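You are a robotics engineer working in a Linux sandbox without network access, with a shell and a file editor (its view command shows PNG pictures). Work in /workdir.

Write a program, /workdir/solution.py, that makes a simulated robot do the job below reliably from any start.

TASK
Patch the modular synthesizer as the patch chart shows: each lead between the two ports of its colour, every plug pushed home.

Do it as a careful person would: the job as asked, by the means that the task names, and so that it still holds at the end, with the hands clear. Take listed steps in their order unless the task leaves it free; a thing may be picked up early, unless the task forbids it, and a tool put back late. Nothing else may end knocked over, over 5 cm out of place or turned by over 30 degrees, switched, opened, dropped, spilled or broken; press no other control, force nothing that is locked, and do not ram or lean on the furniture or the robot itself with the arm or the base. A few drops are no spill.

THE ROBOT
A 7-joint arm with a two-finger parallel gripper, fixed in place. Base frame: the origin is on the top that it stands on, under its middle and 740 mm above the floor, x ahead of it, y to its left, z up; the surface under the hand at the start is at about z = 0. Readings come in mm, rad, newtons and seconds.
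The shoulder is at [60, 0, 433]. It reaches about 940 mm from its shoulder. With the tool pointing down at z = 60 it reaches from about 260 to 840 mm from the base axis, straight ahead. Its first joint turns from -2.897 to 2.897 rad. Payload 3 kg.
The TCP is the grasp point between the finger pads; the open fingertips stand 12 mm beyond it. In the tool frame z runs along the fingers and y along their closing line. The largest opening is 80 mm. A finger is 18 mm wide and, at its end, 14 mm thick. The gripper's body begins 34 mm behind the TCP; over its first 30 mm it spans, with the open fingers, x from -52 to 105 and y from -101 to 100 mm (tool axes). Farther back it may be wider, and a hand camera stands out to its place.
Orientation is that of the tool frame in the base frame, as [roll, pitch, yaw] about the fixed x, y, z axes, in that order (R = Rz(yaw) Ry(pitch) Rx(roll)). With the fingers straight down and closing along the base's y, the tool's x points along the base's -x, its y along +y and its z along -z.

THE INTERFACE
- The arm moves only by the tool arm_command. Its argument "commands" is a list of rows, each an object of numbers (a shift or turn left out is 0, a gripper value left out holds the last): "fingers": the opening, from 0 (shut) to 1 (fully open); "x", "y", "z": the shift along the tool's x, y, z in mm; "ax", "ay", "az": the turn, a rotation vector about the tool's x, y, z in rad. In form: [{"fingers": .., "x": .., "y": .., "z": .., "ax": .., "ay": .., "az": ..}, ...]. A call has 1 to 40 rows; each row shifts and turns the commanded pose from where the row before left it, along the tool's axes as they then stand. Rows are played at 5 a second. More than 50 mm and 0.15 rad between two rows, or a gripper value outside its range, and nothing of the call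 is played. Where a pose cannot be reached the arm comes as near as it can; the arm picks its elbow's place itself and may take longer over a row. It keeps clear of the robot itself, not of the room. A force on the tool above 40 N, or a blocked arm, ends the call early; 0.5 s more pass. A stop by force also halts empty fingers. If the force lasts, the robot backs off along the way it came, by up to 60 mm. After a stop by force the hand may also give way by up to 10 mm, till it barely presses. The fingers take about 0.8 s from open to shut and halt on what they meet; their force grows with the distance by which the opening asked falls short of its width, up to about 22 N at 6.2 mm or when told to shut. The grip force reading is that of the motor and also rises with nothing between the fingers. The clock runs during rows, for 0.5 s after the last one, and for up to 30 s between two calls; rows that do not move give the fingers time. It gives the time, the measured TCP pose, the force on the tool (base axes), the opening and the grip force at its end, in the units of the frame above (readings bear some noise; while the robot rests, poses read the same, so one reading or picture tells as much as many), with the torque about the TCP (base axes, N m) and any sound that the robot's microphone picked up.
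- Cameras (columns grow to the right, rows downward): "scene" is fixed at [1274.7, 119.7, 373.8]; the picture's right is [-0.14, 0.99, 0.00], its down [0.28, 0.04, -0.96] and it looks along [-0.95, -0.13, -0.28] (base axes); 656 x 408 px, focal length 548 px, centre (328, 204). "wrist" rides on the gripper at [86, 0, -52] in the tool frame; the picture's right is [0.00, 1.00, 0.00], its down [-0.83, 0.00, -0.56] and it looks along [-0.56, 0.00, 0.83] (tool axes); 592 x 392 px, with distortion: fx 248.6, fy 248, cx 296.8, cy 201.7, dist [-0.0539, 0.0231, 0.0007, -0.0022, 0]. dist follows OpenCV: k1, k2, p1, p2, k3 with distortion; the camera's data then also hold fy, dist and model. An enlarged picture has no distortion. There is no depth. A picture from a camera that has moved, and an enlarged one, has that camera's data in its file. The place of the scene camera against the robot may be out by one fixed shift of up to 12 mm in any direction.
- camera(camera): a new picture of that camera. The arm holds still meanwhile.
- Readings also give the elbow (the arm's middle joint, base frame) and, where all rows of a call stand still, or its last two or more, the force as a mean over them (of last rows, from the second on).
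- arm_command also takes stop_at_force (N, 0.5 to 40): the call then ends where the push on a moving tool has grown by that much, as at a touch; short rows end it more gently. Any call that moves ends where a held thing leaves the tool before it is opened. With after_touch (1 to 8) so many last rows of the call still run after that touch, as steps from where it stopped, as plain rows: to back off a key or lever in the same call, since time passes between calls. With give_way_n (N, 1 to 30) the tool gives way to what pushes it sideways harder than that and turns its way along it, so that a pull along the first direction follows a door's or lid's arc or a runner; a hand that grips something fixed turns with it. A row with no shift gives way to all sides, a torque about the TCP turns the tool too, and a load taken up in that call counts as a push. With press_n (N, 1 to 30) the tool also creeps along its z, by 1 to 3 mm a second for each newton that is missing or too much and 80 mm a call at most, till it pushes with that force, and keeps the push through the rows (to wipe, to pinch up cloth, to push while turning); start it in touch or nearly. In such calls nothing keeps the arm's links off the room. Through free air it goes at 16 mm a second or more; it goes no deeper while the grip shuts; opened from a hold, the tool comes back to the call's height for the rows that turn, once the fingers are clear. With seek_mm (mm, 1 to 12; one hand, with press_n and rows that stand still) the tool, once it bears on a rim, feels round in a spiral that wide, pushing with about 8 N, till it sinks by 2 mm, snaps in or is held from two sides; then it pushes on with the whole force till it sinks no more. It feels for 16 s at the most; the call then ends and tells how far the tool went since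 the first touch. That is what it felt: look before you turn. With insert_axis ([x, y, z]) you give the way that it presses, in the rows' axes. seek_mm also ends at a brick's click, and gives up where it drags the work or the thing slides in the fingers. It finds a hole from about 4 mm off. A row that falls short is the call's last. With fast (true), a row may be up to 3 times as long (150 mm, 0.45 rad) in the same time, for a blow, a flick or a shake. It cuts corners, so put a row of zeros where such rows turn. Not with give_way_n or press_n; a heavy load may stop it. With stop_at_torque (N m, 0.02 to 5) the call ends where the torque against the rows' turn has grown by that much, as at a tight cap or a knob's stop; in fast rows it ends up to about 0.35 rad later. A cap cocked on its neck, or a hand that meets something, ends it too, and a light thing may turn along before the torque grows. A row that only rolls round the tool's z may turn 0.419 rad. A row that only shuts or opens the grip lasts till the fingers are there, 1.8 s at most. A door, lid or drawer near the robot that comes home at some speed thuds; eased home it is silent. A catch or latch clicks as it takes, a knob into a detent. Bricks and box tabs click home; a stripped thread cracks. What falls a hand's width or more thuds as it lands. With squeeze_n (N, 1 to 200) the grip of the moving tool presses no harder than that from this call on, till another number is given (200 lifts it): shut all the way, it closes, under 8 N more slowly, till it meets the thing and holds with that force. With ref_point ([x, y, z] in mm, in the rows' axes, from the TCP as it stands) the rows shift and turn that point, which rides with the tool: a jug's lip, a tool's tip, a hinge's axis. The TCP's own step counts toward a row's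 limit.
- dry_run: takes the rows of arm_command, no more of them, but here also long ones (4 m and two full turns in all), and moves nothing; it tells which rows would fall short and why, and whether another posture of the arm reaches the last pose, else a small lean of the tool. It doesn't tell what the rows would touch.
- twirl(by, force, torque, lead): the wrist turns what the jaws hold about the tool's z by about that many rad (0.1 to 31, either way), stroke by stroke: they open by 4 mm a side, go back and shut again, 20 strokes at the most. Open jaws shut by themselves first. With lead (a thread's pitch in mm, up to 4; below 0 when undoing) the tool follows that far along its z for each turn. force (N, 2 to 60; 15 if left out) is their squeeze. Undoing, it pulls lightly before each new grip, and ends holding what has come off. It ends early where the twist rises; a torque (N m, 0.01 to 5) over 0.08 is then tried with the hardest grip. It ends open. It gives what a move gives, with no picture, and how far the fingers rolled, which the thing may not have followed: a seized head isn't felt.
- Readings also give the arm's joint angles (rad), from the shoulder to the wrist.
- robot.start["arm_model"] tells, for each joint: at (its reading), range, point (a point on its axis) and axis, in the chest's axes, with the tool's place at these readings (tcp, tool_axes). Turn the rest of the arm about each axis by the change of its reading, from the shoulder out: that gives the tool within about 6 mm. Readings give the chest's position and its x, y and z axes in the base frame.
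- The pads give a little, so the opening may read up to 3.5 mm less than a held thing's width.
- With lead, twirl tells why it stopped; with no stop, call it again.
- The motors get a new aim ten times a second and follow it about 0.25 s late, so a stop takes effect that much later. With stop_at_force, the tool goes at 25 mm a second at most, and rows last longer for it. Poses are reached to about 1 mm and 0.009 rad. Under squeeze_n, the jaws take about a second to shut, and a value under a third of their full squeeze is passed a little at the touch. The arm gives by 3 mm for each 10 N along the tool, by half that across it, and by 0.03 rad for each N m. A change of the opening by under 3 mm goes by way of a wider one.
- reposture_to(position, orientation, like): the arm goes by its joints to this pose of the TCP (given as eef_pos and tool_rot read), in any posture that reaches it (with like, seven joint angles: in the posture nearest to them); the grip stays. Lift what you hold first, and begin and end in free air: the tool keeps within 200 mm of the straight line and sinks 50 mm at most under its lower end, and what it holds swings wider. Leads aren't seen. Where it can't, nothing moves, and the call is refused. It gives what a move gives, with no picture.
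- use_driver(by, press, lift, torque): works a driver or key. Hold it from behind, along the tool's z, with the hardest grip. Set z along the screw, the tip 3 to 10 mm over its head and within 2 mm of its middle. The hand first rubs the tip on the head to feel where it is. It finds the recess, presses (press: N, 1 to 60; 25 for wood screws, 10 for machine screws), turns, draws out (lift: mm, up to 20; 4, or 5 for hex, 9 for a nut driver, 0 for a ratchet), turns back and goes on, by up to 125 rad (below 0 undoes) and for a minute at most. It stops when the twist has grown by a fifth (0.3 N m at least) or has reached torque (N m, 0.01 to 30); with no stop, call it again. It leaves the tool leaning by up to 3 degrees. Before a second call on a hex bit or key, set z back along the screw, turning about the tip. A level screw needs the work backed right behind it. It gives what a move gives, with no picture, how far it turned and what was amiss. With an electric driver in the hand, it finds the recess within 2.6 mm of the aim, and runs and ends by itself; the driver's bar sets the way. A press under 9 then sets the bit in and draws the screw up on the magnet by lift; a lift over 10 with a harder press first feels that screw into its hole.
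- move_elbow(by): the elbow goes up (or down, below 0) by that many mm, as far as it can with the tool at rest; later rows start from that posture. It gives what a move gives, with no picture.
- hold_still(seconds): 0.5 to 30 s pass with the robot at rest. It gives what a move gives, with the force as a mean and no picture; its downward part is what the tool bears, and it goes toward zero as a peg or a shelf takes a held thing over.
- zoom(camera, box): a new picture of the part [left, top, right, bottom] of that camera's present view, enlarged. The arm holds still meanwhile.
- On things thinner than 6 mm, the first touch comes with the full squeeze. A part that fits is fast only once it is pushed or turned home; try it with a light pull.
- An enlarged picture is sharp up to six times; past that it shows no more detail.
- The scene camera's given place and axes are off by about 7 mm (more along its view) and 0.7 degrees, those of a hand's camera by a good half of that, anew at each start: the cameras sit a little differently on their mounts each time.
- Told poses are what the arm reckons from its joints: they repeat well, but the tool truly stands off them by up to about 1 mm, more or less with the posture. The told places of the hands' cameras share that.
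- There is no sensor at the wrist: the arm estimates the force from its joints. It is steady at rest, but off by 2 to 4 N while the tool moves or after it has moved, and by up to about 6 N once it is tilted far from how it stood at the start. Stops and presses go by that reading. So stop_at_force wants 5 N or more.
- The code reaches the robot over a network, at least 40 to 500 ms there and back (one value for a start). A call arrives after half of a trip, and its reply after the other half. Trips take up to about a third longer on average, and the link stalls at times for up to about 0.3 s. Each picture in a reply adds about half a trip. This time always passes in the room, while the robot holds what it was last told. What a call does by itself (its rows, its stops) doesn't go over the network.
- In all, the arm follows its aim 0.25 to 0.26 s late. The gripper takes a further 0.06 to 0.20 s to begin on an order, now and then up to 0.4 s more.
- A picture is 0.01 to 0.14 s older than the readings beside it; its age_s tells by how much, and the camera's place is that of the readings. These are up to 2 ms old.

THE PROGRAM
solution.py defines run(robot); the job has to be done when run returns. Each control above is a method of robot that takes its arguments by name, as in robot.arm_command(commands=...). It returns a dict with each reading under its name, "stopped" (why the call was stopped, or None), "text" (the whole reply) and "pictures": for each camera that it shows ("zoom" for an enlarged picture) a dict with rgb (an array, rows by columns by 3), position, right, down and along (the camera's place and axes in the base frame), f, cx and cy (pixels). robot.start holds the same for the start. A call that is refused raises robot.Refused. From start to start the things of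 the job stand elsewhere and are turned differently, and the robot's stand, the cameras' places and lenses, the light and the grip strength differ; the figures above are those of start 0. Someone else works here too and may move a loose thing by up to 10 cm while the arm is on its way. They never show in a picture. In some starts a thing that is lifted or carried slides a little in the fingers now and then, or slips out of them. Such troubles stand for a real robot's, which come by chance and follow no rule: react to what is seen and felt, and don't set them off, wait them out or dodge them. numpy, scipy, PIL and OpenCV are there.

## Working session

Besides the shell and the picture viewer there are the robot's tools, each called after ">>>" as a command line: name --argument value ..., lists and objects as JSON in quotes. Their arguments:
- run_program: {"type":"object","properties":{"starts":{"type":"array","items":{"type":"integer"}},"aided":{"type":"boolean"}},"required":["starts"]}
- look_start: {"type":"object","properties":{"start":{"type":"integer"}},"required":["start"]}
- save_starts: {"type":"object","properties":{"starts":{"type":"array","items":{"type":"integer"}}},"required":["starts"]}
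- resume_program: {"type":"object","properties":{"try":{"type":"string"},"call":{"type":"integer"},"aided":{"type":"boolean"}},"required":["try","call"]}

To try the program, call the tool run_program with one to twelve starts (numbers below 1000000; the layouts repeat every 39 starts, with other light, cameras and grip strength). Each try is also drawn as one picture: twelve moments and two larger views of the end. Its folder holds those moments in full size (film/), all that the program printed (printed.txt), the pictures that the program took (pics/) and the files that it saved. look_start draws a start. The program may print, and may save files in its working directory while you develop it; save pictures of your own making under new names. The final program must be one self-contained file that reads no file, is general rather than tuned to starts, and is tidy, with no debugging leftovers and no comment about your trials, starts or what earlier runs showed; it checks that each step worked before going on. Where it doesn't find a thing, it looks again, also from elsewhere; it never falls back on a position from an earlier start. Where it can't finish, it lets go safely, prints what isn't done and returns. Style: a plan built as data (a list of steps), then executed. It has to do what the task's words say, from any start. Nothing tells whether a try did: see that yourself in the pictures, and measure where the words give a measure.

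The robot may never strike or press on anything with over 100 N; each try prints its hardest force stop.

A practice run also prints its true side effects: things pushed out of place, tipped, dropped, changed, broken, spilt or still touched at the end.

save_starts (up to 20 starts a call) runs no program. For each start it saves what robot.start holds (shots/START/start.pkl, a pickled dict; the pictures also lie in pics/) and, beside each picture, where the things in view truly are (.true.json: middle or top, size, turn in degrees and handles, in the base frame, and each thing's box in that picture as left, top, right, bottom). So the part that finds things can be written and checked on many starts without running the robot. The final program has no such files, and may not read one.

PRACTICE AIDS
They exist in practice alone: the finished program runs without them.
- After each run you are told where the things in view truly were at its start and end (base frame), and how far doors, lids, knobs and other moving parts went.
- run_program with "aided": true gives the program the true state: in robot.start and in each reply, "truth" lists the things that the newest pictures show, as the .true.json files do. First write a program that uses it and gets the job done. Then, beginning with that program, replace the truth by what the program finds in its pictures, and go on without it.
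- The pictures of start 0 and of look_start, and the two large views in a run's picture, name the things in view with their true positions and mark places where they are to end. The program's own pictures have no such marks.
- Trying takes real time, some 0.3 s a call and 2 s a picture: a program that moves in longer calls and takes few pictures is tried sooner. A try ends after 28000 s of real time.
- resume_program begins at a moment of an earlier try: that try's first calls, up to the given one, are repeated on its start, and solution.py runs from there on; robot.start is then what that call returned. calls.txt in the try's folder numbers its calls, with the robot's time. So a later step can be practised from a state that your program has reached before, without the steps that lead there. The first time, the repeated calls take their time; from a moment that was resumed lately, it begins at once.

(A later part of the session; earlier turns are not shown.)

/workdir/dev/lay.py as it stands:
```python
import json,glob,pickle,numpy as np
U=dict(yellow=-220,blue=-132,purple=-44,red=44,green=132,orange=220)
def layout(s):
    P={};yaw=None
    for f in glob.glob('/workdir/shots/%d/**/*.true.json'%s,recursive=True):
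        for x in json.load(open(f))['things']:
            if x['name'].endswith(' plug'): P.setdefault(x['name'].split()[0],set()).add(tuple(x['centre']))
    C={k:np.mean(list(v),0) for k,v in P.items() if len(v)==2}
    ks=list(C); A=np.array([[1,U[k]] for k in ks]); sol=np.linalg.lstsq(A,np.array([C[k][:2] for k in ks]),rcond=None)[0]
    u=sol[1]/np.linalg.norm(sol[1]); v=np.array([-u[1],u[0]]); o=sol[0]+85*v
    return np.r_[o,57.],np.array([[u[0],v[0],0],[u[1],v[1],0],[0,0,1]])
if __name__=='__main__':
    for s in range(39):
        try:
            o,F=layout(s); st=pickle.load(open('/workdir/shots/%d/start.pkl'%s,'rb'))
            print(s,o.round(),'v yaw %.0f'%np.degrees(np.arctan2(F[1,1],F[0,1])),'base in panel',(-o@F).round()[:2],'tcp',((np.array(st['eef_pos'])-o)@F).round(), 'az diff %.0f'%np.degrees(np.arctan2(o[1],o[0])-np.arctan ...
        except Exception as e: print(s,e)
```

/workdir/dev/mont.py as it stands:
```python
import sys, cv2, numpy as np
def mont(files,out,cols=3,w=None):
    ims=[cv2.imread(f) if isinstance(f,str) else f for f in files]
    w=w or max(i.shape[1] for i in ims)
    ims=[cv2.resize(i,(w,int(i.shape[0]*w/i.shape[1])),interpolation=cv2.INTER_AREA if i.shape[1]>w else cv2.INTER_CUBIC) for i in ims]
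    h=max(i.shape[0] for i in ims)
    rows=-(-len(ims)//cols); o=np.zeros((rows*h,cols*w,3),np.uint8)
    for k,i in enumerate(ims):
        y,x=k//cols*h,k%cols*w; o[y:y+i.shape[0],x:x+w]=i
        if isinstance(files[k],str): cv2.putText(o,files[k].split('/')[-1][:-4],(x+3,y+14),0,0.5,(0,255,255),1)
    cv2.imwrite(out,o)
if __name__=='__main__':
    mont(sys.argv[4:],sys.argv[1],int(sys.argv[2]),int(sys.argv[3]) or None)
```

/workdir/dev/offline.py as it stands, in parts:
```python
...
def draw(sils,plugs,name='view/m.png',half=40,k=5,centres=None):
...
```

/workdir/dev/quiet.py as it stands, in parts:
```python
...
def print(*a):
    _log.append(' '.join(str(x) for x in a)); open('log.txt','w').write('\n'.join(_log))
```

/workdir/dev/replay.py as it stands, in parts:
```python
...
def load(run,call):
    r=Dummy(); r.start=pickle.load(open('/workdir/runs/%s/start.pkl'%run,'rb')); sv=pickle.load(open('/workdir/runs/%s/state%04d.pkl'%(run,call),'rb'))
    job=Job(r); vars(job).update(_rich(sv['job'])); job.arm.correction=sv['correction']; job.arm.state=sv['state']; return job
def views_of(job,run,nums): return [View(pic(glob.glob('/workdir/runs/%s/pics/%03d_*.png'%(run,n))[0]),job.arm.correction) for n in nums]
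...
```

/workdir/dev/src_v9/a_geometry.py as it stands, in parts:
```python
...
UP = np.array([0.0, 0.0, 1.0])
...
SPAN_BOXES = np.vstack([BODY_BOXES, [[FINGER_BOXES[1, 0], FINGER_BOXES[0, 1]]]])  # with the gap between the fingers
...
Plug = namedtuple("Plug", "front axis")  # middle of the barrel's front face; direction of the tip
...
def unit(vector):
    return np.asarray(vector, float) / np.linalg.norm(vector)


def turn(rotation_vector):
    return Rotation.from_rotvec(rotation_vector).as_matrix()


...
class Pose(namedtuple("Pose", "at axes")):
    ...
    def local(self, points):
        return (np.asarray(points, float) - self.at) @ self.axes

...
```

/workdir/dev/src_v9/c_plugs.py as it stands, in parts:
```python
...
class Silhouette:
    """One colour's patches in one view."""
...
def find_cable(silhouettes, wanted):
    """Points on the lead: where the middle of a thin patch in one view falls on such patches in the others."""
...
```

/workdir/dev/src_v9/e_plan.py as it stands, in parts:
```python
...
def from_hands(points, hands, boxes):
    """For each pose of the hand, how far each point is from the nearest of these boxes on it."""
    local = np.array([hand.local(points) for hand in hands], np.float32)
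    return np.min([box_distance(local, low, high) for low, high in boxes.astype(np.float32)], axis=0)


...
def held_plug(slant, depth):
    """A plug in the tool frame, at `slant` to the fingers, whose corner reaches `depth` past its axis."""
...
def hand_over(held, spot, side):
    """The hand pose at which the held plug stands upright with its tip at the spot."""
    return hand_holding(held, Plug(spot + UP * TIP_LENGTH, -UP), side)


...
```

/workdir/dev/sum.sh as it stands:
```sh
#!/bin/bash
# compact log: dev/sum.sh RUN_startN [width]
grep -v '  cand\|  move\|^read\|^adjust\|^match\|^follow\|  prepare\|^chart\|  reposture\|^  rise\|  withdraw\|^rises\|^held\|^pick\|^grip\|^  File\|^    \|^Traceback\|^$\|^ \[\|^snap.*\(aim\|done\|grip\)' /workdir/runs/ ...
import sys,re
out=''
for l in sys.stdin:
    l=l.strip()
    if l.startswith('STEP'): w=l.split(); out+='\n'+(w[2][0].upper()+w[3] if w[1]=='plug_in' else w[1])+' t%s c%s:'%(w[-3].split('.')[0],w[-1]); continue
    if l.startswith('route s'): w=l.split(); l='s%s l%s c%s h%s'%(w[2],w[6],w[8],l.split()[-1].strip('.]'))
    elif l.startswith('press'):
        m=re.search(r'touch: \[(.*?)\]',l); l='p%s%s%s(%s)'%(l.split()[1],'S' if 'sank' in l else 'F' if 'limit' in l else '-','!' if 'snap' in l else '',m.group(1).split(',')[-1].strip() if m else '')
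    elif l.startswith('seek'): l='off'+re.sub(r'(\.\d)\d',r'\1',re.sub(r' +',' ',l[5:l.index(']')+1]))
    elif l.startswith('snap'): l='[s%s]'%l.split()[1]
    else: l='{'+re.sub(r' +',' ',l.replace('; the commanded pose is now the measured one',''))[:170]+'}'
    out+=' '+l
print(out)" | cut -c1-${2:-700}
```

```bash
cd /workdir; for r in runs/025_* runs/029_* runs/031_*; do r=$(basename $r); echo "$r $(dev/sum.sh $r 150 | grep '^R[01]F' | head -1)"; done; for r in runs/025_* runs/029_* runs/031_*; do r=$(basename $r); echo "$r $(dev/sum.sh $r 120 | grep '^O4B' | head -1)"; done
```

```text
025_start14 R0F t627 c295: s40 l90 c7.2 h28 p11S!(-5.9) off[ 0.4 0.7 -0.4] {STOP stopped in row 8: the force on the tool changed by as much as was asked; the comm
025_start15 R0F t636 c292: s43 l80 c5.2 h28 p11S!(-4.5) off[-0.5 0.4 1.1]
025_start16 R0F t830 c365: s43 l80 c5.3 h28 p11S!(-5.5) off[-0.1 -0.5 0.7 ]
025_start19 
025_start21 R0F t612 c295: s40 l70 c8.2 h28 p11-(-3.1) off[ 1.1 5.2 10.9] {stands [-0.08 5.75 11.21] [ 0.03 0.02 -1. ]} p11-(-0.8) off[-0.3 5.1 10.9] {stands [ 0.
025_start50 
025_start51 R0F t650 c298: s43 l80 c5.6 h28 p11S!(-5.9) off[ 0.1 -0.4 1.0]
025_start77 R0F t684 c314: s43 l90 c5.0 h28 p11S!(-12.9) off[ 0.7 -0.2 -0.9]
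029_start41 R0F t826 c338: s43 l70 c6.2 h28 p11S!(-6.1) off[ 1.2 -0.3 -0.3]
029_start43 R0F t748 c323: s36 l10 c15.9 h28 {refused [-1.08 0.05 1.12 2.23 -0.25 1.09 0.07] [-1.58 0.38 1.64 2.24 -0.5 1.23 -1.44] it found no way there; nothing
029_start44 R0F t628 c293: s43 l80 c5.5 h28 p11S!(-6.5) off[-1. 0.4 0.1]
029_start45 R0F t689 c300: s43 l80 c5.5 h28 p11S!(-6.0) off[0.2 0.0 0.7]
029_start48 R0F t741 c306: s40 l-110 c15.6 h28 p11S(-4.9) p18S(-6.1) off[-0.3 0.0 2.5] {stands [-0.31 0.06 2.59] [-0. 0.04 -1. ]} p22-(-1.0) {SETBACK the red plug
029_start49 R0F t918 c388: s40 l0 c17.1 h28 p11S(-6.1) p18-(-1.1) off[-1.6 -0.8 4.9] {stands [-1.65 -0.81 4.92] [ 0. 0.04 -1. ]} p22-(-0.2) {SETBACK the red plug 
029_start52 R0F t787 c319: s40 l70 c7.7 h28 p11S!(-5.9) off[ 0.5 -0.1 0.7]
029_start58 R0F t743 c311: s40 l0 c16.1 h28 p11S(-5.7) p18-(-3.2) off[0.0 1.2 3.2] {stands [0.01 1.29 3.24] [ 0.02 -0. -1. ]} p22-(-0.6) {SETBACK the red plug wen
029_start66 R0F t649 c308: s40 l70 c6.6 h28 p11S!(-6.1) off[ 0.0 -0.2 -0.0]
029_start89 R0F t847 c351: s40 l0 c16.4 h28 p11S(-5.4) p18S!(-4.3) off[-0.6 -0.1 0.6] {STOP stopped in row 5: the force on the tool changed by as much as was aske
031_start126 
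031_start127 R1F t686 c322: s40 l0 c15.1 h28 p11S(-5.8) p18S(-9.7) off[13.4 -3.4 1.3] {stands [13.74 -6.78 1.42] [ 0.12 0.03 -0.99]} p11S(-12.6) p18-(-0.2) off[11.
031_start128 R1F t836 c331: s40 l0 c16.8 h28 p11S(-4.4) p18S(-6.4) off[0.0 2.6 0.6] {stands [0.05 2.66 0.67] [-0.02 0.03 -1. ]} p22S!(-2.4) {STOP stopped in row 4:
031_start40 R0F t1034 c450: s40 l0 c9.6 h28 p11-(-8.9) off[-0.8 -1.1 0.5] {stands [-0.84 -1.11 0.56] [-0.01 0.03 -1. ]} p11S(-5.6) p18-(-1.8) off[-1.2 -0.6 0.3 ] 
031_start82 R1F t745 c340: s40 l0 c19.6 h28 p11S(-7.1) p18S(-13.5) off[10.1 -7.7 -4.8] {stands [10.11 -7.71 -4.82] [ 0.13 0.15 -0.98]} p11S(-13.4) p18-(-1.5) off[
031_start87 
031_start88 
031_start97 R1F t723 c323: s43 l120 c16.1 h28 p11S!(-4.6) off[0.5 0.2 1.9]
025_start14 O4B t153 c78: s43 l40 c10.4 h28 p11S!(-4.6) off[-0.1 0.3 1.5]
025_start15 O4B t163 c80: s40 l30 c6.7 h28 p11S!(-11.7) off[0.8 0.2 1.6]
025_start16 O4B t151 c80: s43 l40 c10.4 h28 p11S(-7.3) p18-(-4.7) off[-0.0 -0.2 2.3] {stands [ 0.15 -0.28 5.71] [ 0.02 0.03 -1. ]} p
025_start19 O4B t145 c80: s43 l30 c7.7 h28 p11S(-6.7) p18S!(-1.1) off[ 0.3 -1.0 2.1]
025_start21 O4B t143 c80: s43 l30 c5.6 h28 p11S(-5.4) p18S!(-3.7) off[ 0.2 -1.4 0.6]
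025_start50 O4B t178 c78: s43 l20 c8.1 h28 p11S!(-4.8) off[ 0.3 -0.4 1.7]
025_start51 O4B t167 c79: s43 l20 c8.6 h73 p11S!(-5.8) off[ 0.2 -1.0 1.5 ]
025_start77 O4B t164 c76: s43 l20 c5.2 h73 {TROUBLE the way to the jack is out of reach} [s3] {SETBACK the way to the jack is out of
029_start41 O4B t175 c80: s40 l50 c11.6 h73 p11S(-5.4) p18S!(-4.1) off[ 0.0 -1.0 0.9]
029_start43 O4B t153 c82: s43 l40 c7.6 h28 p11S(-5.4) p18-(-1.2) off[0.7 0.2 3.1] {stands [-0.32 1.42 2.79] [-0.05 0.02 -1. ]} p22S!
029_start44 O4B t145 c80: s43 l30 c5.9 h73 p11S!(-5.9) off[ 0.2 -0.4 0.4]
029_start45 O4B t191 c87: s40 l40 c9.4 h73 p11S!(-7.2) off[ 0.7 -0.7 -0.4]
029_start48 O4B t172 c76: s36 l100 c17.6 h28 p11S(-5.4) p18S!(-4.3) off[ 0.2 0.9 -0.1]
029_start49 O4B t159 c82: s43 l40 c8.9 h28 p11S(-6.5) p18-(-2.2) off[-0.7 -1.3 2.8] {stands [-0.76 -1.31 2.86] [-0.01 -0.01 -1. ]} p
029_start52 O4B t188 c84: s40 l40 c7.3 h28 p11S(-4.9) p18-(-2.6) off[ 0.0 -0.4 2.8] {stands [-0.15 -0.3 2.52] [ 0.03 0.01 -1. ]} p22
029_start58 O4B t159 c82: s40 l30 c7.4 h10 p11S(-7.2) p18-(-2.9) off[ 0.2 -0.8 2.7] {stands [ 0.8 -1.81 2.97] [ 0. -0.01 -1. ]} p22S
029_start66 O4B t148 c80: s40 l40 c8.5 h28 p11S(-6.4) p18-(-3.9) off[-0.1 -0.3 1.9] {stands [-0.11 -0.32 1.91] [ 0.01 0.01 -1. ]} p2
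029_start89 O4B t160 c80: s40 l20 c6.7 h28 p11S(-5.2) p18S!(-4.4) off[ 0.5 -2.3 -0.5]
031_start126 O4B t157 c78: s40 l-40 c19.4 h73 p11S!(-6.2) off[-1.5 -1.5 -0.1]
031_start127 O4B t147 c83: s43 l40 c6.6 h28 p11S(-5.7) p18-(-2.5) off[-0.6 -0.7 3.1] {stands [-0.1 -1.37 3.92] [-0.01 -0.02 -1. ]} p2
031_start128 O4B t169 c83: s43 l30 c5.2 h28 p11S(-7.8) p18S!(-2.1) off[ 0.2 -1.2 -1.3]
031_start40 O4B t151 c82: s43 l30 c9.2 h28 p11S(-9.8) p18S!(-3.1) off[-0.0 -0.7 0.4]
031_start82 O4B t155 c85: s43 l40 c7.3 h28 p11S(-7.8) p18S!(-4.6) off[ 0.0 0.4 -0.2 ]
031_start87 O4B t154 c78: s40 l-40 c20.6 h73 p11S(-8.5) p18S!(-5.3) off[-0.3 0.4 -0.8]
031_start88 O4B t153 c84: s43 l40 c6.6 h28 p11S(-7.1) p18-(-1.6) off[ 1.2 -0.9 4.6] {stands [ 1.21 -0.88 4.89] [-0.02 0.02 -1. ]} p2
031_start97 O4B t156 c84: s43 l30 c5.6 h28 p11S(-8.5) p18S!(-4.1) off[-1.1 -0.4 0.6] {STOP stopped in row 3: the force on the tool c
```

```bash
cd /workdir; cat dev/t23.py; cat dev/replay.py; cat dev/mock.py; cat dev/build.sh; ls dev/*.py | tr '\n' ' '
```

```text
exec(open('/workdir/dev/replay.py').read())
U=dict(yellow=-220,blue=-132,purple=-44,red=44,green=132,orange=220)
def table(run,call,colour,port,leans,unfill=()):
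    job=load(run,call); arm=job.arm
    for c,p in unfill: job.filled.pop(p,None); job.cables[c]=np.zeros((0,3))
    room=job.room(but=colour); cable=job.cables[colour]; F=job.panel.axes
    plugs=[Plug(job.panel.place([U[colour]+u,-74.2,-40.5]),F[:,1]) for u in (-22,22)]
    grips=[g for p in plugs for g in grips_for(p,cable,room,[o for o in plugs if o is not p]) if g.cost<12]
    print(run,colour,port)
    for lean in leans:
        P=Planner(arm.linkage,room,job.jack(port),job.jack((set(job.patch[colour])-{port}).pop()),False,[]); P.sides=[turn(UP*np.radians(lean))@F[:,1]]
        print(lean,end=' '); P.best_route(grips)
if __name__=='__main__':
    L=(-20,-10,0,10,20,30,40)
    table('025_start19',132,'blue',Port(2,1),L); table('027_start19',278,'yellow',Port(1,1),L); table('027_start19',349,'green',Port(0,1),L)
    table('027_start19',349,'red',Port(0,0),L)
exec(open('/workdir/dev/offline.py').read())
_h=open('/workdir/dev/hooks.py').read(); exec(_h[_h.index('def _plain'):_h.index('def checkpoint')])
class Dummy:
    class Refused(Exception): pass
def load(run,call):
    r=Dummy(); r.start=pickle.load(open('/workdir/runs/%s/start.pkl'%run,'rb')); sv=pickle.load(open('/workdir/runs/%s/state%04d.pkl'%(run,call),'rb'))
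    job=Job(r); vars(job).update(_rich(sv['job'])); job.arm.correction=sv['correction']; job.arm.state=sv['state']; return job
def views_of(job,run,nums): return [View(pic(glob.glob('/workdir/runs/%s/pics/%03d_*.png'%(run,n))[0]),job.arm.correction) for n in nums]
def states(run): return sorted(int(f[-8:-4]) for f in glob.glob('/workdir/runs/%s/state*.pkl'%run))
"""offline mock: kinematics + planning only. usage: mock.py starts..."""
exec(open('/workdir/dev/offline.py').read())
VERB=os.environ.get('V')
def trace(*a):
    if a[0]=='  refused': return
    if a[0] in ('route','SETBACK','     try') or VERB: print('   ',*[round(float(x),2) if isinstance(x,(float,np.floating)) else x for x in a])
def snapshot(*a): pass
def checkpoint(*a): pass
PATCH=dict(red=((0,0),(1,0)),orange=((4,1),(5,0)),yellow=((1,1),(3,0)),green=((0,1),(2,0)),blue=((2,1),(4,0)),purple=((3,1),(5,1)))
U=dict(yellow=-220,blue=-132,purple=-44,red=44,green=132,orange=220)
class Fake:
    class Refused(Exception): pass
    def __init__(s,st): s.start=st; s.L=Linkage(st); s.q=np.array([st['joint angles']]); s.t=0; s.n=0; s.w=80; s.worst=9
    def state(s):
        at,ax,_,_=s.L.forward(s.q); return dict(eef_pos=at[0],tool_rot=Rotation.from_matrix(ax[0]).as_euler('xyz'),stopped=None,text='',clock=s.t,gripper_width=9.6,ft_force=[0,0,0],**{'joint angles':s.q[0]})
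    def arm_command(s,commands,**o):
        at,ax,_,_=s.L.forward(s.q); p=Pose(at[0],ax[0])
        if 'press_n' in o: p=p.shifted(-UP*16.5); s.t+=4
        for r in commands:
            p=p@Pose(np.array([r.get(k,0) for k in 'xyz']),turn([r.get(k,0) for k in ('ax','ay','az')]))
            for _ in range(2): s.q=s.L.towards(s.q,p)[0]
            s.worst=min(s.worst,s.L.margins(s.q)[0]); s.t+=.2; s.check()
        s.t+=.8; st=s.state(); st['text']='heard: snap' if 'press_n' in o else ''; return st
    def check(s):
        _,_,p,d=s.L.forward(s.q); B=s.L.BALLS; balls=B[:,:4]@p[:,[2,3,5,6]]+B[:,4:6]@d[:,[3,5]]; s.shelf=min(getattr(s,'shelf',999),(box_distance(s.panel.local(balls[0]),SHELF_LOW,SHELF_HIGH)-B[:,6]).min())
    def reposture_to(s,position,orientation,like):
        pl=s.L.forward(np.linspace(s.q[0],like,31))[0]; stray=np.linalg.norm(pl-np.linspace(pl[0],pl[-1],31),axis=1).max()
        if stray>110: print(' refused %.0f'%stray,end=''); raise s.Refused()
        s.q=np.array([like]); s.n+=1; s.t+=5; return s.state()
def bez(P,n=45):
    t=np.linspace(0,1,n)[:,None]; return (1-t)**3*P[0]+3*t*(1-t)**2*P[1]+3*t*t*(1-t)*P[2]+t**3*P[3]
def mock(start,rng):
    st=pickle.load(open('/workdir/shots/%d/start.pkl'%start,'rb')); o,F=layout(start); panel=Pose(o,F); r=Fake(st); r.panel=panel; job=Job(r)
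    job.arm.look=lambda:None
    r.check(); print('shelf at start %.0f'%r.shelf); job.arm.move(job.arm.pose.at_height(350)); job.bench=job.panel=panel
    n0=len(job.look_from([job.arm.looking(panel.place([0,-40,330]),azimuth(o)+np.pi)]))
    n1=len(job.look_at_panel(((90, -70, 300), 0.25, 0.65), ((0, -20, 330), 0, 0.75), ((-90, -70, 300), -0.25, 0.65)))
    n2=len(job.look_at_panel(((-130, -110, 270), -0.3, 0.15), ((0, -160, 290), 0, 0.15), ((130, -110, 270), 0.3, 0.15), ((0, -60, 290), 0, 0)))
    print('survey views',n0,n1,n2,'shelf %.0f'%r.shelf); r.shelf=999
    n=F@unit([rng.uniform(-.09,.03),-.86,.5]); job.chart=Pose(panel.place([rng.uniform(45,80),rng.uniform(242,251),160]),axes_from(n,np.cross(UP,n)))
    job.patch={c:tuple(Port(*p) for p in v) for c,v in PATCH.items()}
    job.whereabouts={c:panel.place([u,-140,-42]) for c,u in U.items()}
    loose={}; shapes={}
    def note_cables(views):
        for c,u in U.items():
            a=job.anchors(c)
            if (c,len(a)) not in shapes:
                if not a:
                    loose[c]=[Plug(panel.place([u+d,-74,-40.5]),F[:,1]) for d in (-22,22)]
                    shapes[c,0]=panel.place(bez(np.array([[u-22,-76,-42],[u-28,-275,-44],[u+28,-275,-44],[u+22,-76,-42]]),60))
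                elif len(a)==1:
                    tr=turn(UP*rng.uniform(-.25,.25))@unit((job.whereabouts[c]-a[0])*[1,1,0]); at=a[0]+tr*rng.uniform(125,175); inc=np.radians(rng.uniform(22,42))
                    l=panel.local(at); at[2]=(57 if abs(l[0])<179 and -41<l[1]<83 else 11)+1.5; ax=turn(UP*rng.uniform(-.5,.5))@tr*np.cos(inc)-UP*np.sin(inc)
                    loose[c]=[Plug(at-ax*14,ax)]; shapes[c,1]=bez(np.array([at-ax*14,at-ax*130,a[0]+UP*190+np.cross(UP,tr)*rng.uniform(-70,70),a[0]]))
                else:
                    f=F[:,1]*rng.uniform(-50,70); shapes[c,2]=bez(np.array([a[0],a[0]+UP*150+f,a[1]+UP*150+f,a[1]]))
            job.cables[c]=shapes[c,len(a)]
        if len(views)<3: print('views',len(views))
        return {c:[c] for c in U}
    job.take_stock=note_cables; job.measure=lambda c,h,l,p:h
    def pick(colour,grip,descent,s): job.arm.move(*descent[1:])
    job.pick=pick
    def shift(c,spot,**k): raise Setback('shift '+c)
    job.shift_cable=shift
    global find_plugs
    find_plugs=lambda s,w:loose[s[0]]
    for step in build_plan(job):
        t=time.time(); r.worst=9; t0=r.t
        if step.arguments: print('%-6s %d%s'%(step.arguments[0],step.arguments[1][0],'FB'[step.arguments[1][1]]),end='')
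        try: getattr(job,step.action)(*step.arguments)
        except Setback as e:
            print('  FAIL',e)
            if step.arguments: job.filled[step.arguments[1]]=0; job.whereabouts[step.arguments[0]]=job.jack(step.arguments[1])-F[:,1]*150
        if r.worst<.08 or time.time()-t>12: print('       margin %.2f cpu %.1f'%(r.worst,time.time()-t))
    print('sim time',round(r.t),'repostures',r.n,'shelf gap',round(r.shelf))
if __name__=='__main__':
    for s in sys.argv[1:]:
        print('== start',s); mock(int(s),np.random.default_rng(int(s)))
#!/bin/bash
# dev/build.sh dev "snap names" [run_folder call] | final
cd /workdir
if [ "$1" = final ]; then cat src/[a-z]_*.py | grep -v '#DEV$' > solution.py
else cat src/[a-z]_*.py dev/hooks.py > solution.py; echo "SNAPS = '$2'.split()" >> solution.py
 if [ -n "$3" ]; then echo "RESUME = ('$3', $4)" >> solution.py; else echo "RESUME = None" >> solution.py; fi; fi
python3 -c "import ast;ast.parse(open('solution.py').read())" && wc -l solution.py
dev/aims.py dev/arch.py dev/base.py dev/col.py dev/e1.py dev/e10.py dev/e11.py dev/e2.py dev/e3.py dev/e4.py dev/e5.py dev/e6.py dev/e7.py dev/e8.py dev/e9.py dev/ed.py dev/geo.py dev/hooks.py dev/k2.py dev/k3.py dev/k4.py dev/k5.py dev/k6.py dev/k7.py dev/kin.py dev/lay.py dev/looks.py dev/mock.py dev/mont.py dev/offline.py dev/quiet.py dev/replay.py dev/t1.py dev/t10.py dev/t11.py dev/t12.py dev/t13.py dev/t14.py dev/t15.py dev/t16.py dev/t17.py dev/t18.py dev/t19.py dev/t2.py dev/t20.py dev/t21.py dev/t22.py dev/t23.py dev/t24.py dev/t25.py dev/t3.py dev/t4.py dev/t5.py dev/t6.py dev/t7.py dev/t8.py dev/t9.py dev/twist.py dev/variants.py 
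```

```bash
cd /workdir; for s in 87 126; do echo == $s; dev/sum.sh 031_start$s 330 | head -14; grep "^route s" runs/031_start$s/log.txt | sed -n 3p; done; ls runs/031_start87/*.png | tr '\n' ' ' | sed 's/runs.031_start87.//g'; cat dev/hooks.py | head -60
```

```text
== 87

survey t0 c0:
P5B t25 c23: s43 l-50 c4.9 h28 p11S!(-6.0) off[-0.0 0.7 -0.3]
P3B t97 c53: s48 l-180 c1.8 h28 p11S!(-4.5) off[-0.2 -1.3 0.6]
O4B t154 c78: s40 l-40 c20.6 h73 p11S(-8.5) p18S!(-5.3) off[-0.3 0.4 -0.8]
O5F t241 c109: {route none 0 0} {shift orange [ 69.74 -46.89 85.18] [ 71.45 -49.28 15.58] swing -0.5} {pinch 2.9} {SETBACK no orange plug lay where it could be taken} [s7]
O5F t286 c130: {route none 0 0} {shift orange [-126.31 -0.97 113.16] [ 54.98 -151.1 -14.86] swing 1.4} {pinch 0.0} {SETBACK no orange plug lay where it could be taken} [s8]
O5F t331 c156: {route none 0 0} {SETBACK no orange plug lay where it could be taken} [s9]
O5F t352 c168: {route none 0 0} {shift orange [ 71.67 -41. 48.07] [ 74.3 -31.71 20.84] swing -0.2} {pinch 3.0} {SETBACK no orange plug lay where it could be taken} [s10]
O5F t390 c187: {route none 0 0} {shift orange [ 82.78 -63.51 48.93] [ 71.29 -50.32 15.27] swing -0.6} {pinch 3.0} {SETBACK no orange plug lay where it could be taken} [s11]
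O5F t444 c214: {route none 0 0} {shift orange [ 73.96 -28.34 37.5 ] [ 76.03 -20.97 24.05] swing -0.2} {pinch 2.9} {SETBACK no orange plug lay where it could be taken} [s12] {RuntimeError: dev limit} {real time 882.676}
route slant 40 skew -0 lean -40 cost 20.6 grip 3.9 n 202 via [-150.  -53.  120.] [-28. -10.  73.]
== 126

survey t0 c0:
P5B t27 c23: s43 l-50 c5.0 h28 p11S!(-5.7) off[ 0.7 0.4 -0.0]
P3B t99 c53: s54 l-180 c6.6 h28 p11S!(-5.7) off[0.0 0.3 0.2]
O4B t157 c78: s40 l-40 c19.4 h73 p11S!(-6.2) off[-1.5 -1.5 -0.1]
O5F t234 c108: s54 l150 c6.8 h28 p11S!(-6.0) off[-0.2 0.1 0.0]
B2B t293 c136: s40 l-40 c21.4 h73 p11S(-5.4) p18-(-3.2) off[-0.1 0.3 1.2] {stands [2.77 3.97 0.97] [ 0.16 0.16 -0.97]} p22S!(-2.3)
B4F t397 c173: {route none 0 0} {shift blue [-31.25 -54.25 80.59] [-23.62 -52.94 14.49] swing 0.3} {pinch 2.9} {SETBACK no blue plug lay where it could be taken} [s11]
B4F t444 c194: {route none 0 0} {shift blue [-23.34 -48.63 33.19] [-24.35 -39.49 18.51] swing -0.1} {pinch 2.9} {SETBACK no blue plug lay where it could be taken} [s12]
B4F t482 c213: {route none 0 0} {shift blue [-21.72 -55.41 27.95] [-23.97 -46.47 16.42] swing 0.1} {pinch 3.2} {SETBACK no blue plug lay where it could be taken} [s13]
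B4F t520 c232: {route none 0 0} {shift blue [-17.8 -48.34 27.37] [-24.04 -45.18 16.81] swing -0.0} {pinch 3.2} {SETBACK no blue plug lay where it could be taken} [s14]
B4F t556 c251: {route none 0 0} {shift blue [-18.43 -43.93 27.07] [-24.27 -40.87 18.1 ] swing -0.1} {pinch 3.2} {SETBACK no blue plug lay where it could be taken} [s15]
B4F t593 c270: {route none 0 0} {shift blue [-21.59 -39.48 29.14] [-24.38 -38.82 18.71] swing -0.1} {pinch 3.2} {SETBACK no blue plug lay where it could be taken} [s16] {RuntimeError: dev limit} {real time 1144.819}
route slant 40 skew 0 lean -40 cost 19.4 grip 3.7 n 224 via [-115.  -47.  120.] [-28. -11.  73.]
film.png s01_aim.png s02_done.png s03_aim.png s04_done.png s05_aim.png s06_done.png s07_setback.png s08_setback.png s09_setback.png s10_setback.png s11_setback.png s12_setback.png # ---- development hooks
import time, traceback, pickle, os
np.set_printoptions(precision=2, suppress=True, linewidth=200)
LIMIT, MOST = 1500, 6
_lines = []; _count = [0]; _t0 = time.time(); _calls = [0]
def trace(*a):
    _lines.append(" ".join(str(round(float(x), 3) if isinstance(x, (float, np.floating)) else x) for x in a).replace("array", "").replace("np.float64", ""))
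    open("log.txt", "w").write("\n".join(_lines) + "\n")
def snapshot(job, name):
    if name not in SNAPS or job.panel is None: return
    r = job.arm.robot; pic = r.start["pictures"]["scene"]; P = job.panel.place([0, -50, 20]); d = P - pic["position"]; H, W = pic["rgb"].shape[:2]
    z = d @ pic["along"]; u = pic["cx"] + pic["f"] * (d @ pic["right"]) / z; v = pic["cy"] + pic["f"] * (d @ pic["down"]) / z
    w = min(W, 520 * pic["f"] / z); h = w * H / W; u = np.clip(u, w / 2, W - w / 2); v = np.clip(v, h / 2, H - h / 2)
    im = r.zoom(camera="scene", box=[float(x) for x in (u - w / 2, v - h / 2, u + w / 2, v + h / 2)])["pictures"]["zoom"]["rgb"]
    _count[0] += 1; cv2.imwrite("s%02d_%s.png" % (_count[0], name), im[:, :, ::-1]); trace("snap", _count[0], name)
def _plain(x):
    if isinstance(x, dict): return {_plain(k): _plain(v) for k, v in x.items()}
    if isinstance(x, (Pose, Plug, Port)): return (type(x).__name__, tuple(x))
    if isinstance(x, (list, tuple)): return type(x)(_plain(v) for v in x)
    return x
def _rich(x):
    if isinstance(x, dict): return {_rich(k): _rich(v) for k, v in x.items()}
    if isinstance(x, tuple) and len(x) == 2 and isinstance(x[0], str) and x[0] in ("Pose", "Plug", "Port"): return globals()[x[0]](*x[1])
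    if isinstance(x, (list, tuple)): return type(x)(_rich(v) for v in x)
    return x
_steps = []
def checkpoint(job, step):
    _steps.append(step)
    if job.arm.state["clock"] > LIMIT or _steps.count(step) > MOST: raise RuntimeError("dev limit")
    trace("STEP", step.action, *[a if isinstance(a, str) else "%d%s" % (a[0], "FB"[a[1]]) if isinstance(a, Port) else a for a in step.arguments], job.arm.state["clock"], "call", _calls[0])
    state = {k: v for k, v in vars(job).items() if k not in ("arm", "failed", "fumbles", "clearings", "shifts", "pushes")}
    pickle.dump(dict(job=_plain(state), correction=job.arm.correction, state={k: v for k, v in job.arm.state.items() if k != "pictures"}), open("state%04d.pkl" % _calls[0], "wb"))
class Counting:
    def __init__(self, robot, start): self._r, self.start, self.Refused = robot, start, robot.Refused
    def __getattr__(self, name):
        def call(**k):
            try: reply = getattr(self._r, name)(**k)
            finally: _calls[0] += 1
            if "heard" in reply["text"] and "press_n" not in k: trace("HEARD", [l for l in reply["text"].split("\n") if "heard" in l])
            return reply
        return call
_run, _Job = run, Job
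def run(robot):
    global Job
    try:
        if RESUME:
            folder, call = RESUME; saved = pickle.load(open("/workdir/runs/%s/state%04d.pkl" % (folder, call), "rb")); _calls[0] = call
            start = pickle.load(open("/workdir/runs/%s/start.pkl" % folder, "rb"))
            def Job(r):
                job = _Job(r); vars(job).update(_rich(saved["job"])); job.arm.correction = saved["correction"]; job.arm.state = saved["state"]
                return job
        else: start = robot.start
        pickle.dump(dict(start), open("start.pkl", "wb"))
        _run(Counting(robot, start))
    except Exception: trace(traceback.format_exc())
    trace("real time", time.time() - _t0)
```

```bash
cd /workdir; python3 dev/mont.py /tmp/m.png 2 700 runs/031_start87/s06_done.png runs/031_start87/s07_setback.png runs/031_start126/s10_done.png runs/031_start126/s11_setback.png; ls runs/031_start87/pics | wc -l; grep -n "camera" runs/031_start87/calls.txt | sed -n 18,40p | cut -c1-80
```

```text
142
81:81 161.3 s camera
83:83 162.8 s camera
85:85 164.3 s camera
89:89 184.8 s camera
112:112 249.3 s camera
114:114 250.8 s camera
116:116 252.3 s camera
118:118 253.8 s camera
120:120 255.3 s camera
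133:133 293.4 s camera
135:135 294.9 s camera
137:137 296.4 s camera
141:141 303.7 s camera
143:143 305.2 s camera
145:145 306.7 s camera
147:147 308.2 s camera
159:159 334.5 s camera
161:161 336.0 s camera
163:163 338.2 s camera
165:165 340.5 s camera
171:171 354.6 s camera
173:173 356.1 s camera
175:175 357.7 s camera
```

View /tmp/m.png

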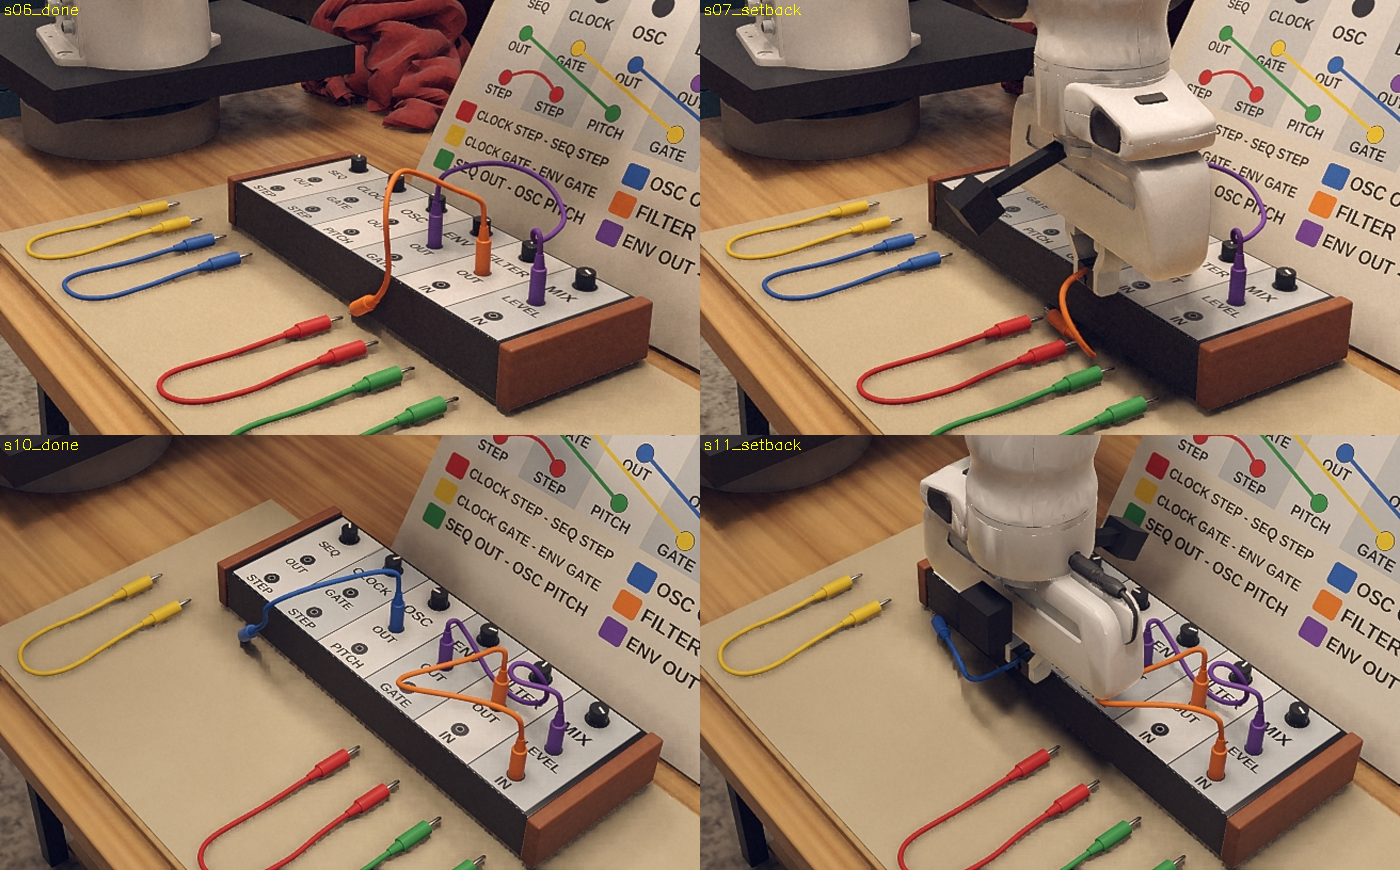

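```bash
cd /workdir; sed -n '/STEP plug_in orange 5F/,/route none/p' runs/031_start87/log.txt | grep -v "  rise\|  move" | head -40 | cut -c1-200; sed -n '/STEP plug_in blue 4F/,/route none/p' runs/031_start126/log.txt | grep -v "  rise\|  move" | head -24 | cut -c1-200; cat dev/offline.py; ls runs/031_start87/pics | grep png | sed -n 25,50p | tr '\n' ' '
```

```text
STEP plug_in orange 5F 241.8 call 109
  prepare inf [1.2  1.3  1.32] 12
  reposture [-0.5   0.29  0.28  1.96  0.6   1.16  1.01] [-0.03  0.01  0.03 -0.01 -0.01 -0.    0.01] None [0.17 0.25 0.2 ]
follow 0.956
rises orange 0.1 inf
rises purple -0.7 -0.1
  cand [596.59 152.53  85.8 ] [593.81 146.12  92.59] [-0.26 -0.67  0.7 ] [0.5  0.91 0.41 0.77 0.41] 6.536 6.189
  cand [596.59 152.53  85.8 ] [594.65 146.03  96.  ] [ 0.03 -0.6   0.8 ] [0.68 0.32 0.95 0.45 0.55] 9.133 11.063
  cand [596.59 152.53  85.8 ] [603.92 163.73  68.16] [ 0.33  0.54 -0.78] [0.38 0.23 0.64 0.59 0.36] 9.762 16.379
  cand [596.59 152.53  85.8 ] [589.23 145.8  101.75] [-0.39 -0.36  0.85] [0.25 0.09 0.23 0.32 0.  ] 12.854 12.718
  cand [541.19 -49.86  23.5 ] [536.07 -48.76  19.24] [-0.79  0.1  -0.6 ] [0.73 0.58 0.31 0.58 0.64] 7.517 7.795
  cand [541.19 -49.86  23.5 ] [537.13 -49.72  14.9 ] [-0.44 -0.06 -0.89] [0.91 0.32 0.32 0.25 0.62] 10.531 11.225
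  cand [541.19 -49.86  23.5 ] [538.01 -47.85  20.01] [-0.79  0.09 -0.61] [0.5  1.   0.42 0.69 0.89] 17.056 16.64
route none 0 0
STEP plug_in orange 5F 286.9 call 130
  prepare 0.084 [0.8  0.81 0.82] 20
follow 0.94
rises red None inf
rises orange 1.5 inf
rises green None inf
rises purple -0.7 -0.4
  cand [596.71 152.02  86.23] [599.09 145.51  95.88] [ 0.24 -0.59  0.77] [0.55 0.45 0.73] 8.775 9.997
  cand [596.71 152.02  86.23] [599.14 160.38  66.03] [ 0.11  0.38 -0.92] [0.23 0.09 0.05] 10.51 10.845
  cand [596.71 152.02  86.23] [595.06 141.05  93.04] [-0.16 -0.85  0.51] [0.23 0.   0.21] 12.055 11.985
  cand [596.71 152.02  86.23] [592.52 146.03 100.03] [-0.26 -0.37  0.89] [0.59 0.18 0.25] 12.152 12.05
  cand [564.03 -55.07  22.76] [566.87 -56.56   7.34] [ 0.17 -0.11 -0.98] [0.91 0.41 0.41] 16.034 16.98
  cand [564.03 -55.07  22.76] [574.75 -53.25  41.54] [0.51 0.08 0.85] [0.54 0.32 0.91] 18.02 18.985
  cand [564.03 -55.07  22.76] [558.11 -55.07   4.71] [-0.3  -0.04 -0.95] [0.27 0.18 0.5 ] 18.222 22.023
  cand [564.03 -55.07  22.76] [557.91 -54.46  19.67] [-0.92  0.12 -0.37] [0.43 0.31 0.38] 19.845 18.891
  prepare 0.086 [0.79 0.79 0.8 ] 13
follow 0.949
rises orange -1.0 inf
rises purple -0.5 -0.7
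  cand [594.18 152.97  87.2 ] [588.95 169.62  73.85] [-0.24  0.76 -0.61] [0.36 0.32 0.18 0.23] 7.905 7.895
  cand [594.18 152.97  87.2 ] [590.38 147.46 101.46] [-0.25 -0.36  0.9 ] [0.17 0.14 0.14 0.09] 8.524 8.638
  cand [594.18 152.97  87.2 ] [595.16 138.2   98.42] [ 0.07 -0.79  0.61] [0.18 0.59 0.14 0.36] 9.223 9.238
  cand [594.18 152.97  87.2 ] [599.97 145.06 103.41] [ 0.3  -0.41  0.86] [0.36 0.18 0.23 0.17] 10.776 10.886
  cand [546.22 -52.78  17.96] [538.39 -51.77  14.78] [-0.95  0.09 -0.31] [0.77 0.92 0.11 0.96] 2.639 3.076
  cand [546.22 -52.78  17.96] [539.87 -51.51   6.7 ] [-0.49  0.09 -0.87] [0.09 0.91 0.   0.46] 4.838 4.556
  cand [546.22 -52.78  17.96] [546.38 -54.83  35.21] [-0.06 -0.12  0.99] [0.09 1.   0.23 0.64] 8.618 16.257
STEP plug_in blue 4F 397.0 call 173
  prepare inf [1.84 2.25 2.26] 10
  reposture [ 1.6  -0.9  -1.8   1.98 -0.05  1.15  1.37] [ 0.01  0.02 -0.01 -0.    0.03 -0.   -0.03] None [-0.09 -0.11 -0.6 ]
follow 0.922
rises orange 0.3 -0.6
rises blue -0.2 inf
rises purple -0.4 -0.1
  cand [399.93 -59.47  33.45] [386.85 -56.8   20.23] [-0.64  0.16 -0.75] [0.73 0.64 1.   0.79 1.  ] 6.996 13.763
  cand [399.93 -59.47  33.45] [387.2  -57.08  21.29] [-0.66  0.15 -0.74] [0.73 0.64 1.   0.79 1.  ] 11.36 14.041
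  cand [399.93 -59.47  33.45] [409.44 -62.73  47.68] [ 0.62 -0.17  0.77] [0.77 0.73 0.91 0.5  0.62] 12.188 17.348
  cand [399.93 -59.47  33.45] [406.55 -68.02  52.43] [ 0.31 -0.41  0.86] [0.32 0.32 0.09 0.32 0.5 ] 16.512 16.038
route none 0 0
STEP plug_in blue 4F 444.2 call 194
  prepare 0.782 [0.83 0.84 0.86] 22
follow 0.93
rises orange -0.3 -1.3
rises blue -0.6 inf
rises purple -0.5 -0.2
  cand [595.02 164.98 107.67] [604.49 181.6   96.75] [ 0.44  0.75 -0.5 ] [0.36 0.23 0.18 0.33] 7.771 8.421
  cand [595.02 164.98 107.67] [597.93 154.5  118.46] [ 0.22 -0.61  0.76] [0.25 0.27 0.59 0.55] 7.917 10.047
  cand [595.02 164.98 107.67] [584.84 157.25 121.71] [-0.53 -0.4   0.74] [0.36 0.14 0.18 0.15] 8.975 8.883
  cand [595.02 164.98 107.67] [591.89 155.47 115.78] [-0.27 -0.72  0.64] [0.32 0.73 0.36 0.41] 9.106 12.924
  cand [379.24 -52.56  17.31] [364.67 -47.68  15.75] [-0.92  0.27 -0.29] [0.73 1.   0.79 1.  ] 4.296 10.282
  cand [379.24 -52.56  17.31] [380.53 -49.36  38.7 ] [0.04 0.14 0.99] [0.91 0.32 0.64 0.62] 6.673 11.093
import sys,glob,json,pickle,os,time
import numpy as np,cv2
np.set_printoptions(precision=2,suppress=True,linewidth=170)
def trace(*a): print(*[round(float(x),3) if isinstance(x,(float,np.floating)) else x for x in a])
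exec(''.join(open(f).read() for f in sorted(glob.glob('/workdir/src/[a-z]_*.py'))))
def pic(f):
    if f.endswith('.pkl'): return pickle.load(open(f,'rb'))['pic']
    p=json.load(open(f[:-4]+'.json')); p['rgb']=cv2.imread(f)[:,:,::-1].copy(); return p
sys.path.insert(0,'/workdir/dev')
from lay import layout
def draw(sils,plugs,name='view/m.png',half=40,k=5,centres=None):
    rows=[]
    for j,p in enumerate(plugs):
        row=[]
        for s in sils:
            c=s.view.project(middle_of(p))[0]; M=np.array([[k,0,k*(half-c[0])],[0,k,k*(half-c[1])]],float)
            im=cv2.warpAffine(s.view.rgb,M,(2*half*k,2*half*k),flags=cv2.INTER_CUBIC)[:,:,::-1].copy()
            M2=np.array([[k/2,0,k*(half-c[0])-k/4],[0,k/2,k*(half-c[1])-k/4]],float); f=cv2.warpAffine(s.field,M2,im.shape[:2],borderValue=-9)
            cs,_=cv2.findContours((f>0).astype(np.uint8),cv2.RETR_LIST,cv2.CHAIN_APPROX_NONE); cv2.drawContours(im,cs,-1,(255,255,255),1)
            P,cl=outline(p,s.view.pose.at)
            for u in s.view.project(P[cl])[0]: cv2.circle(im,tuple(int(round(t)) for t in (u-c+half)*k),2,(0,0,0),-1)
            row.append(im)
        rows.append(np.hstack(row))
    cv2.imwrite(name,np.vstack(rows))
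096_zoom.png 100_wrist.png 102_wrist.png 104_wrist.png 109_wrist.png 121_zoom.png 124_zoom.png 132_zoom.png 136_wrist.png 138_wrist.png 140_wrist.png 142_wrist.png 145_wrist.png 153_zoom.png 160_wrist.png 162_wrist.png 164_wrist.png 169_wrist.png 171_wrist.png 173_wrist.png 175_wrist.png 182_zoom.png 188_wrist.png 191_wrist.png 193_wrist.png 195_wrist.png 
```

```bash
cd /workdir; mkdir -p view; cat > dev/t26.py <<'E'
exec(open('/workdir/dev/replay.py').read())
job=load('031_start87',109); vs=views_of(job,'031_start87',[136,138,140,142,145])
sil=[Silhouette(v,'orange',job.gains) for v in vs]
p=Plug(np.array([536.07,-48.76,19.24]),unit([-.79,.1,-.6])); print(job.panel.local(p.front),p.axis@job.panel.axes)
draw(sil,[p],half=30,k=4)
cab=find_cable(sil,job.in_free_air); print(job.panel.local(cab).round())
E
python3 dev/t26.py | tr '\n' ' ' | sed 's/  */ /g' | cut -c1-1500
```

```text
[ 20.12 -48.36 -37.96] [-0.79 0.11 -0.6 ] [[-350. 5. -47.] [-344. 4. -55.] [-344. 2. -48.] [-183. 81. -8.] [-182. 80. -2.] [-182. 84. -4.] [-181. 88. -7.] [-175. 2. 6.] [-176. 10. 5.] [-172. 4. 6.] [-172. 10. 5.] [ 22. -49. -39.] [ 21. -49. -37.] [ 24. -52. -33.] [ 22. -48. -26.] [ 30. -52. -35.] [ 27. -49. -24.] [ 31. -51. -34.] [ 31. -49. -28.] [ 33. -53. -27.] [ 30. -50. -20.] [ 41. -50. -23.] [ 41. -52. -18.] [ 38. -51. -14.] [ 46. -51. -22.] [ 45. -52. -18.] [ 48. -51. -12.] [ 49. -52. -16.] [ 53. -52. -12.] [ 57. -53. -10.] [ 59. -53. -9.] [ 62. -54. -4.] [ 65. -55. 1.] [ 63. -54. -5.] [ 66. -37. 84.] [ 66. -30. 79.] [ 66. -32. 81.] [ 66. -30. 79.] [ 68. -56. 2.] [ 70. -58. 8.] [ 72. -57. 10.] [ 70. -49. 86.] [ 71. -51. 87.] [ 68. -45. 86.] [ 67. -37. 84.] [ 66. -30. 80.] [ 67. -30. 81.] [ 67. -26. 78.] [ 67. -19. 73.] [ 67. -21. 76.] [ 68. -13. 71.] [ 71. -7. 67.] [ 70. -10. 70.] [ 71.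 -6. 67.] [ 76. -61. 15.] [ 78. -61. 17.] [ 77. -60. 84.] [ 73. -59. 11.] [ 74. -56. 85.] [ 73. -54. 86.] [ 73. -1. 64.] [ 76. 5. 61.] [ 74. 0. 64.] [ 79. 10. 59.] [ 78. 150. 32.] [ 80. 151. 32.] [ 81. 150. 33.] [ 84. -67. 28.] [ 82. -68. 78.] [ 79. -63. 20.] [ 79. -63. 21.] [ 83. -66. 28.] [ 80. -64. 81.] [ 79. -64. 81.] [ 79. 11. 58.] [ 83. 17. 3.] [ 82. 17. 18.] [ 82. 17. 26.] [ 82. 17. 27.] [ 82. 17. 45.] [ 81. 15. 54.] [ 82. 18. 2.] [ 82. 19. 7.] [ 84. 18. 12.] [ 82. 18. 18.] [ 83. 18. 25.] [ 81. 18. 30.] [ 82. 18. 39.] [ 85. 153. 30.] [ 83. 155. 34.] [ 89. -73. 46.] [ 90. -74. 60.] 
```

View /workdir/view/m.png

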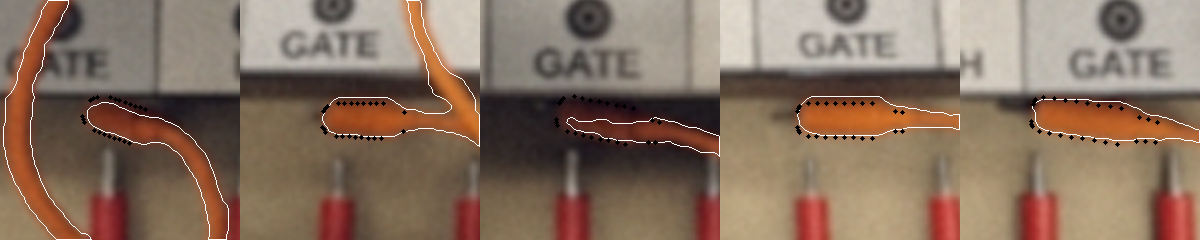

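```bash
cd /workdir; cat > dev/t27.py <<'E'
exec(open('/workdir/dev/offline.py').read())
def free(slant,lean,off,depth=10.5):
    held=held_plug(np.radians(slant),depth); side=turn(UP*np.radians(lean))@np.array([0,1.,0]); h=hand_over(held,-UP*14,side)
    zs=np.arange(0,140.); d=from_hands(np.array([[*off,z] for z in zs]),[h],SPAN_BOXES)[0]
    return int(zs[np.argmax(d<2)]) if (d<2).any() else 999
for name,off,leans in (('behind',(0,38),(0,10,20,30,40,50,60,70,80)),('left',(-55,0),(0,10,20,30,40,50,60,70,80,90,100,110,120,130,140,150,160)),('left-back',(-55,38),(0,10,20,30,40,60,70,80,90,100,110,120,130,140))):
    print(name,'lean',leans)
    for s in (36,40,43,48,54,-45,-62): print('  slant',s,[free(s,l,off) for l in leans])
E
python3 dev/t27.py
```

```text
behind lean (0, 10, 20, 30, 40, 50, 60, 70, 80)
  slant 36 [37, 37, 39, 40, 35, 28, 51, 55, 999]
  slant 40 [36, 37, 38, 36, 32, 26, 52, 57, 999]
  slant 43 [36, 36, 37, 34, 30, 25, 54, 59, 999]
  slant 48 [35, 35, 33, 31, 27, 23, 56, 999, 999]
  slant 54 [31, 31, 30, 28, 25, 22, 999, 999, 999]
  slant -45 [35, 36, 35, 33, 29, 24, 54, 999, 999]
  slant -62 [25, 25, 24, 23, 21, 18, 999, 999, 999]
left lean (0, 10, 20, 30, 40, 50, 60, 70, 80, 90, 100, 110, 120, 130, 140, 150, 160)
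  slant 36 [999, 58, 51, 45, 39, 35, 41, 47, 50, 52, 50, 47, 41, 35, 39, 45, 51]
  slant 40 [999, 999, 52, 45, 39, 33, 37, 42, 44, 45, 44, 42, 37, 33, 39, 45, 52]
  slant 43 [999, 999, 54, 46, 38, 32, 34, 38, 41, 42, 41, 38, 34, 32, 38, 46, 54]
  slant 48 [999, 999, 56, 47, 38, 30, 29, 33, 35, 36, 35, 33, 29, 30, 38, 47, 56]
  slant 54 [999, 999, 999, 49, 38, 28, 25, 28, 30, 30, 30, 28, 25, 28, 38, 49, 999]
  slant -45 [999, 999, 55, 46, 38, 31, 32, 36, 38, 39, 38, 36, 32, 31, 38, 46, 55]
  slant -62 [999, 999, 999, 51, 36, 23, 18, 20, 21, 22, 21, 20, 18, 23, 36, 51, 999]
left-back lean (0, 10, 20, 30, 40, 60, 70, 80, 90, 100, 110, 120, 130, 140)
  slant 36 [37, 40, 51, 57, 54, 52, 53, 56, 52, 41, 36, 44, 52, 999]
  slant 40 [36, 36, 45, 52, 52, 50, 52, 52, 45, 37, 36, 44, 53, 999]
  slant 43 [36, 33, 41, 47, 51, 49, 51, 48, 42, 34, 35, 45, 55, 999]
  slant 48 [35, 29, 35, 41, 44, 46, 45, 41, 36, 29, 34, 45, 58, 999]
  slant 54 [34, 24, 30, 34, 37, 39, 37, 34, 30, 25, 33, 47, 999, 999]
  slant -45 [35, 31, 39, 45, 27, 25, 27, 45, 39, 32, 35, 45, 56, 999]
  slant -62 [31, 18, 22, 25, 9, 5, 9, 25, 22, 18, 30, 49, 999, 999]
```

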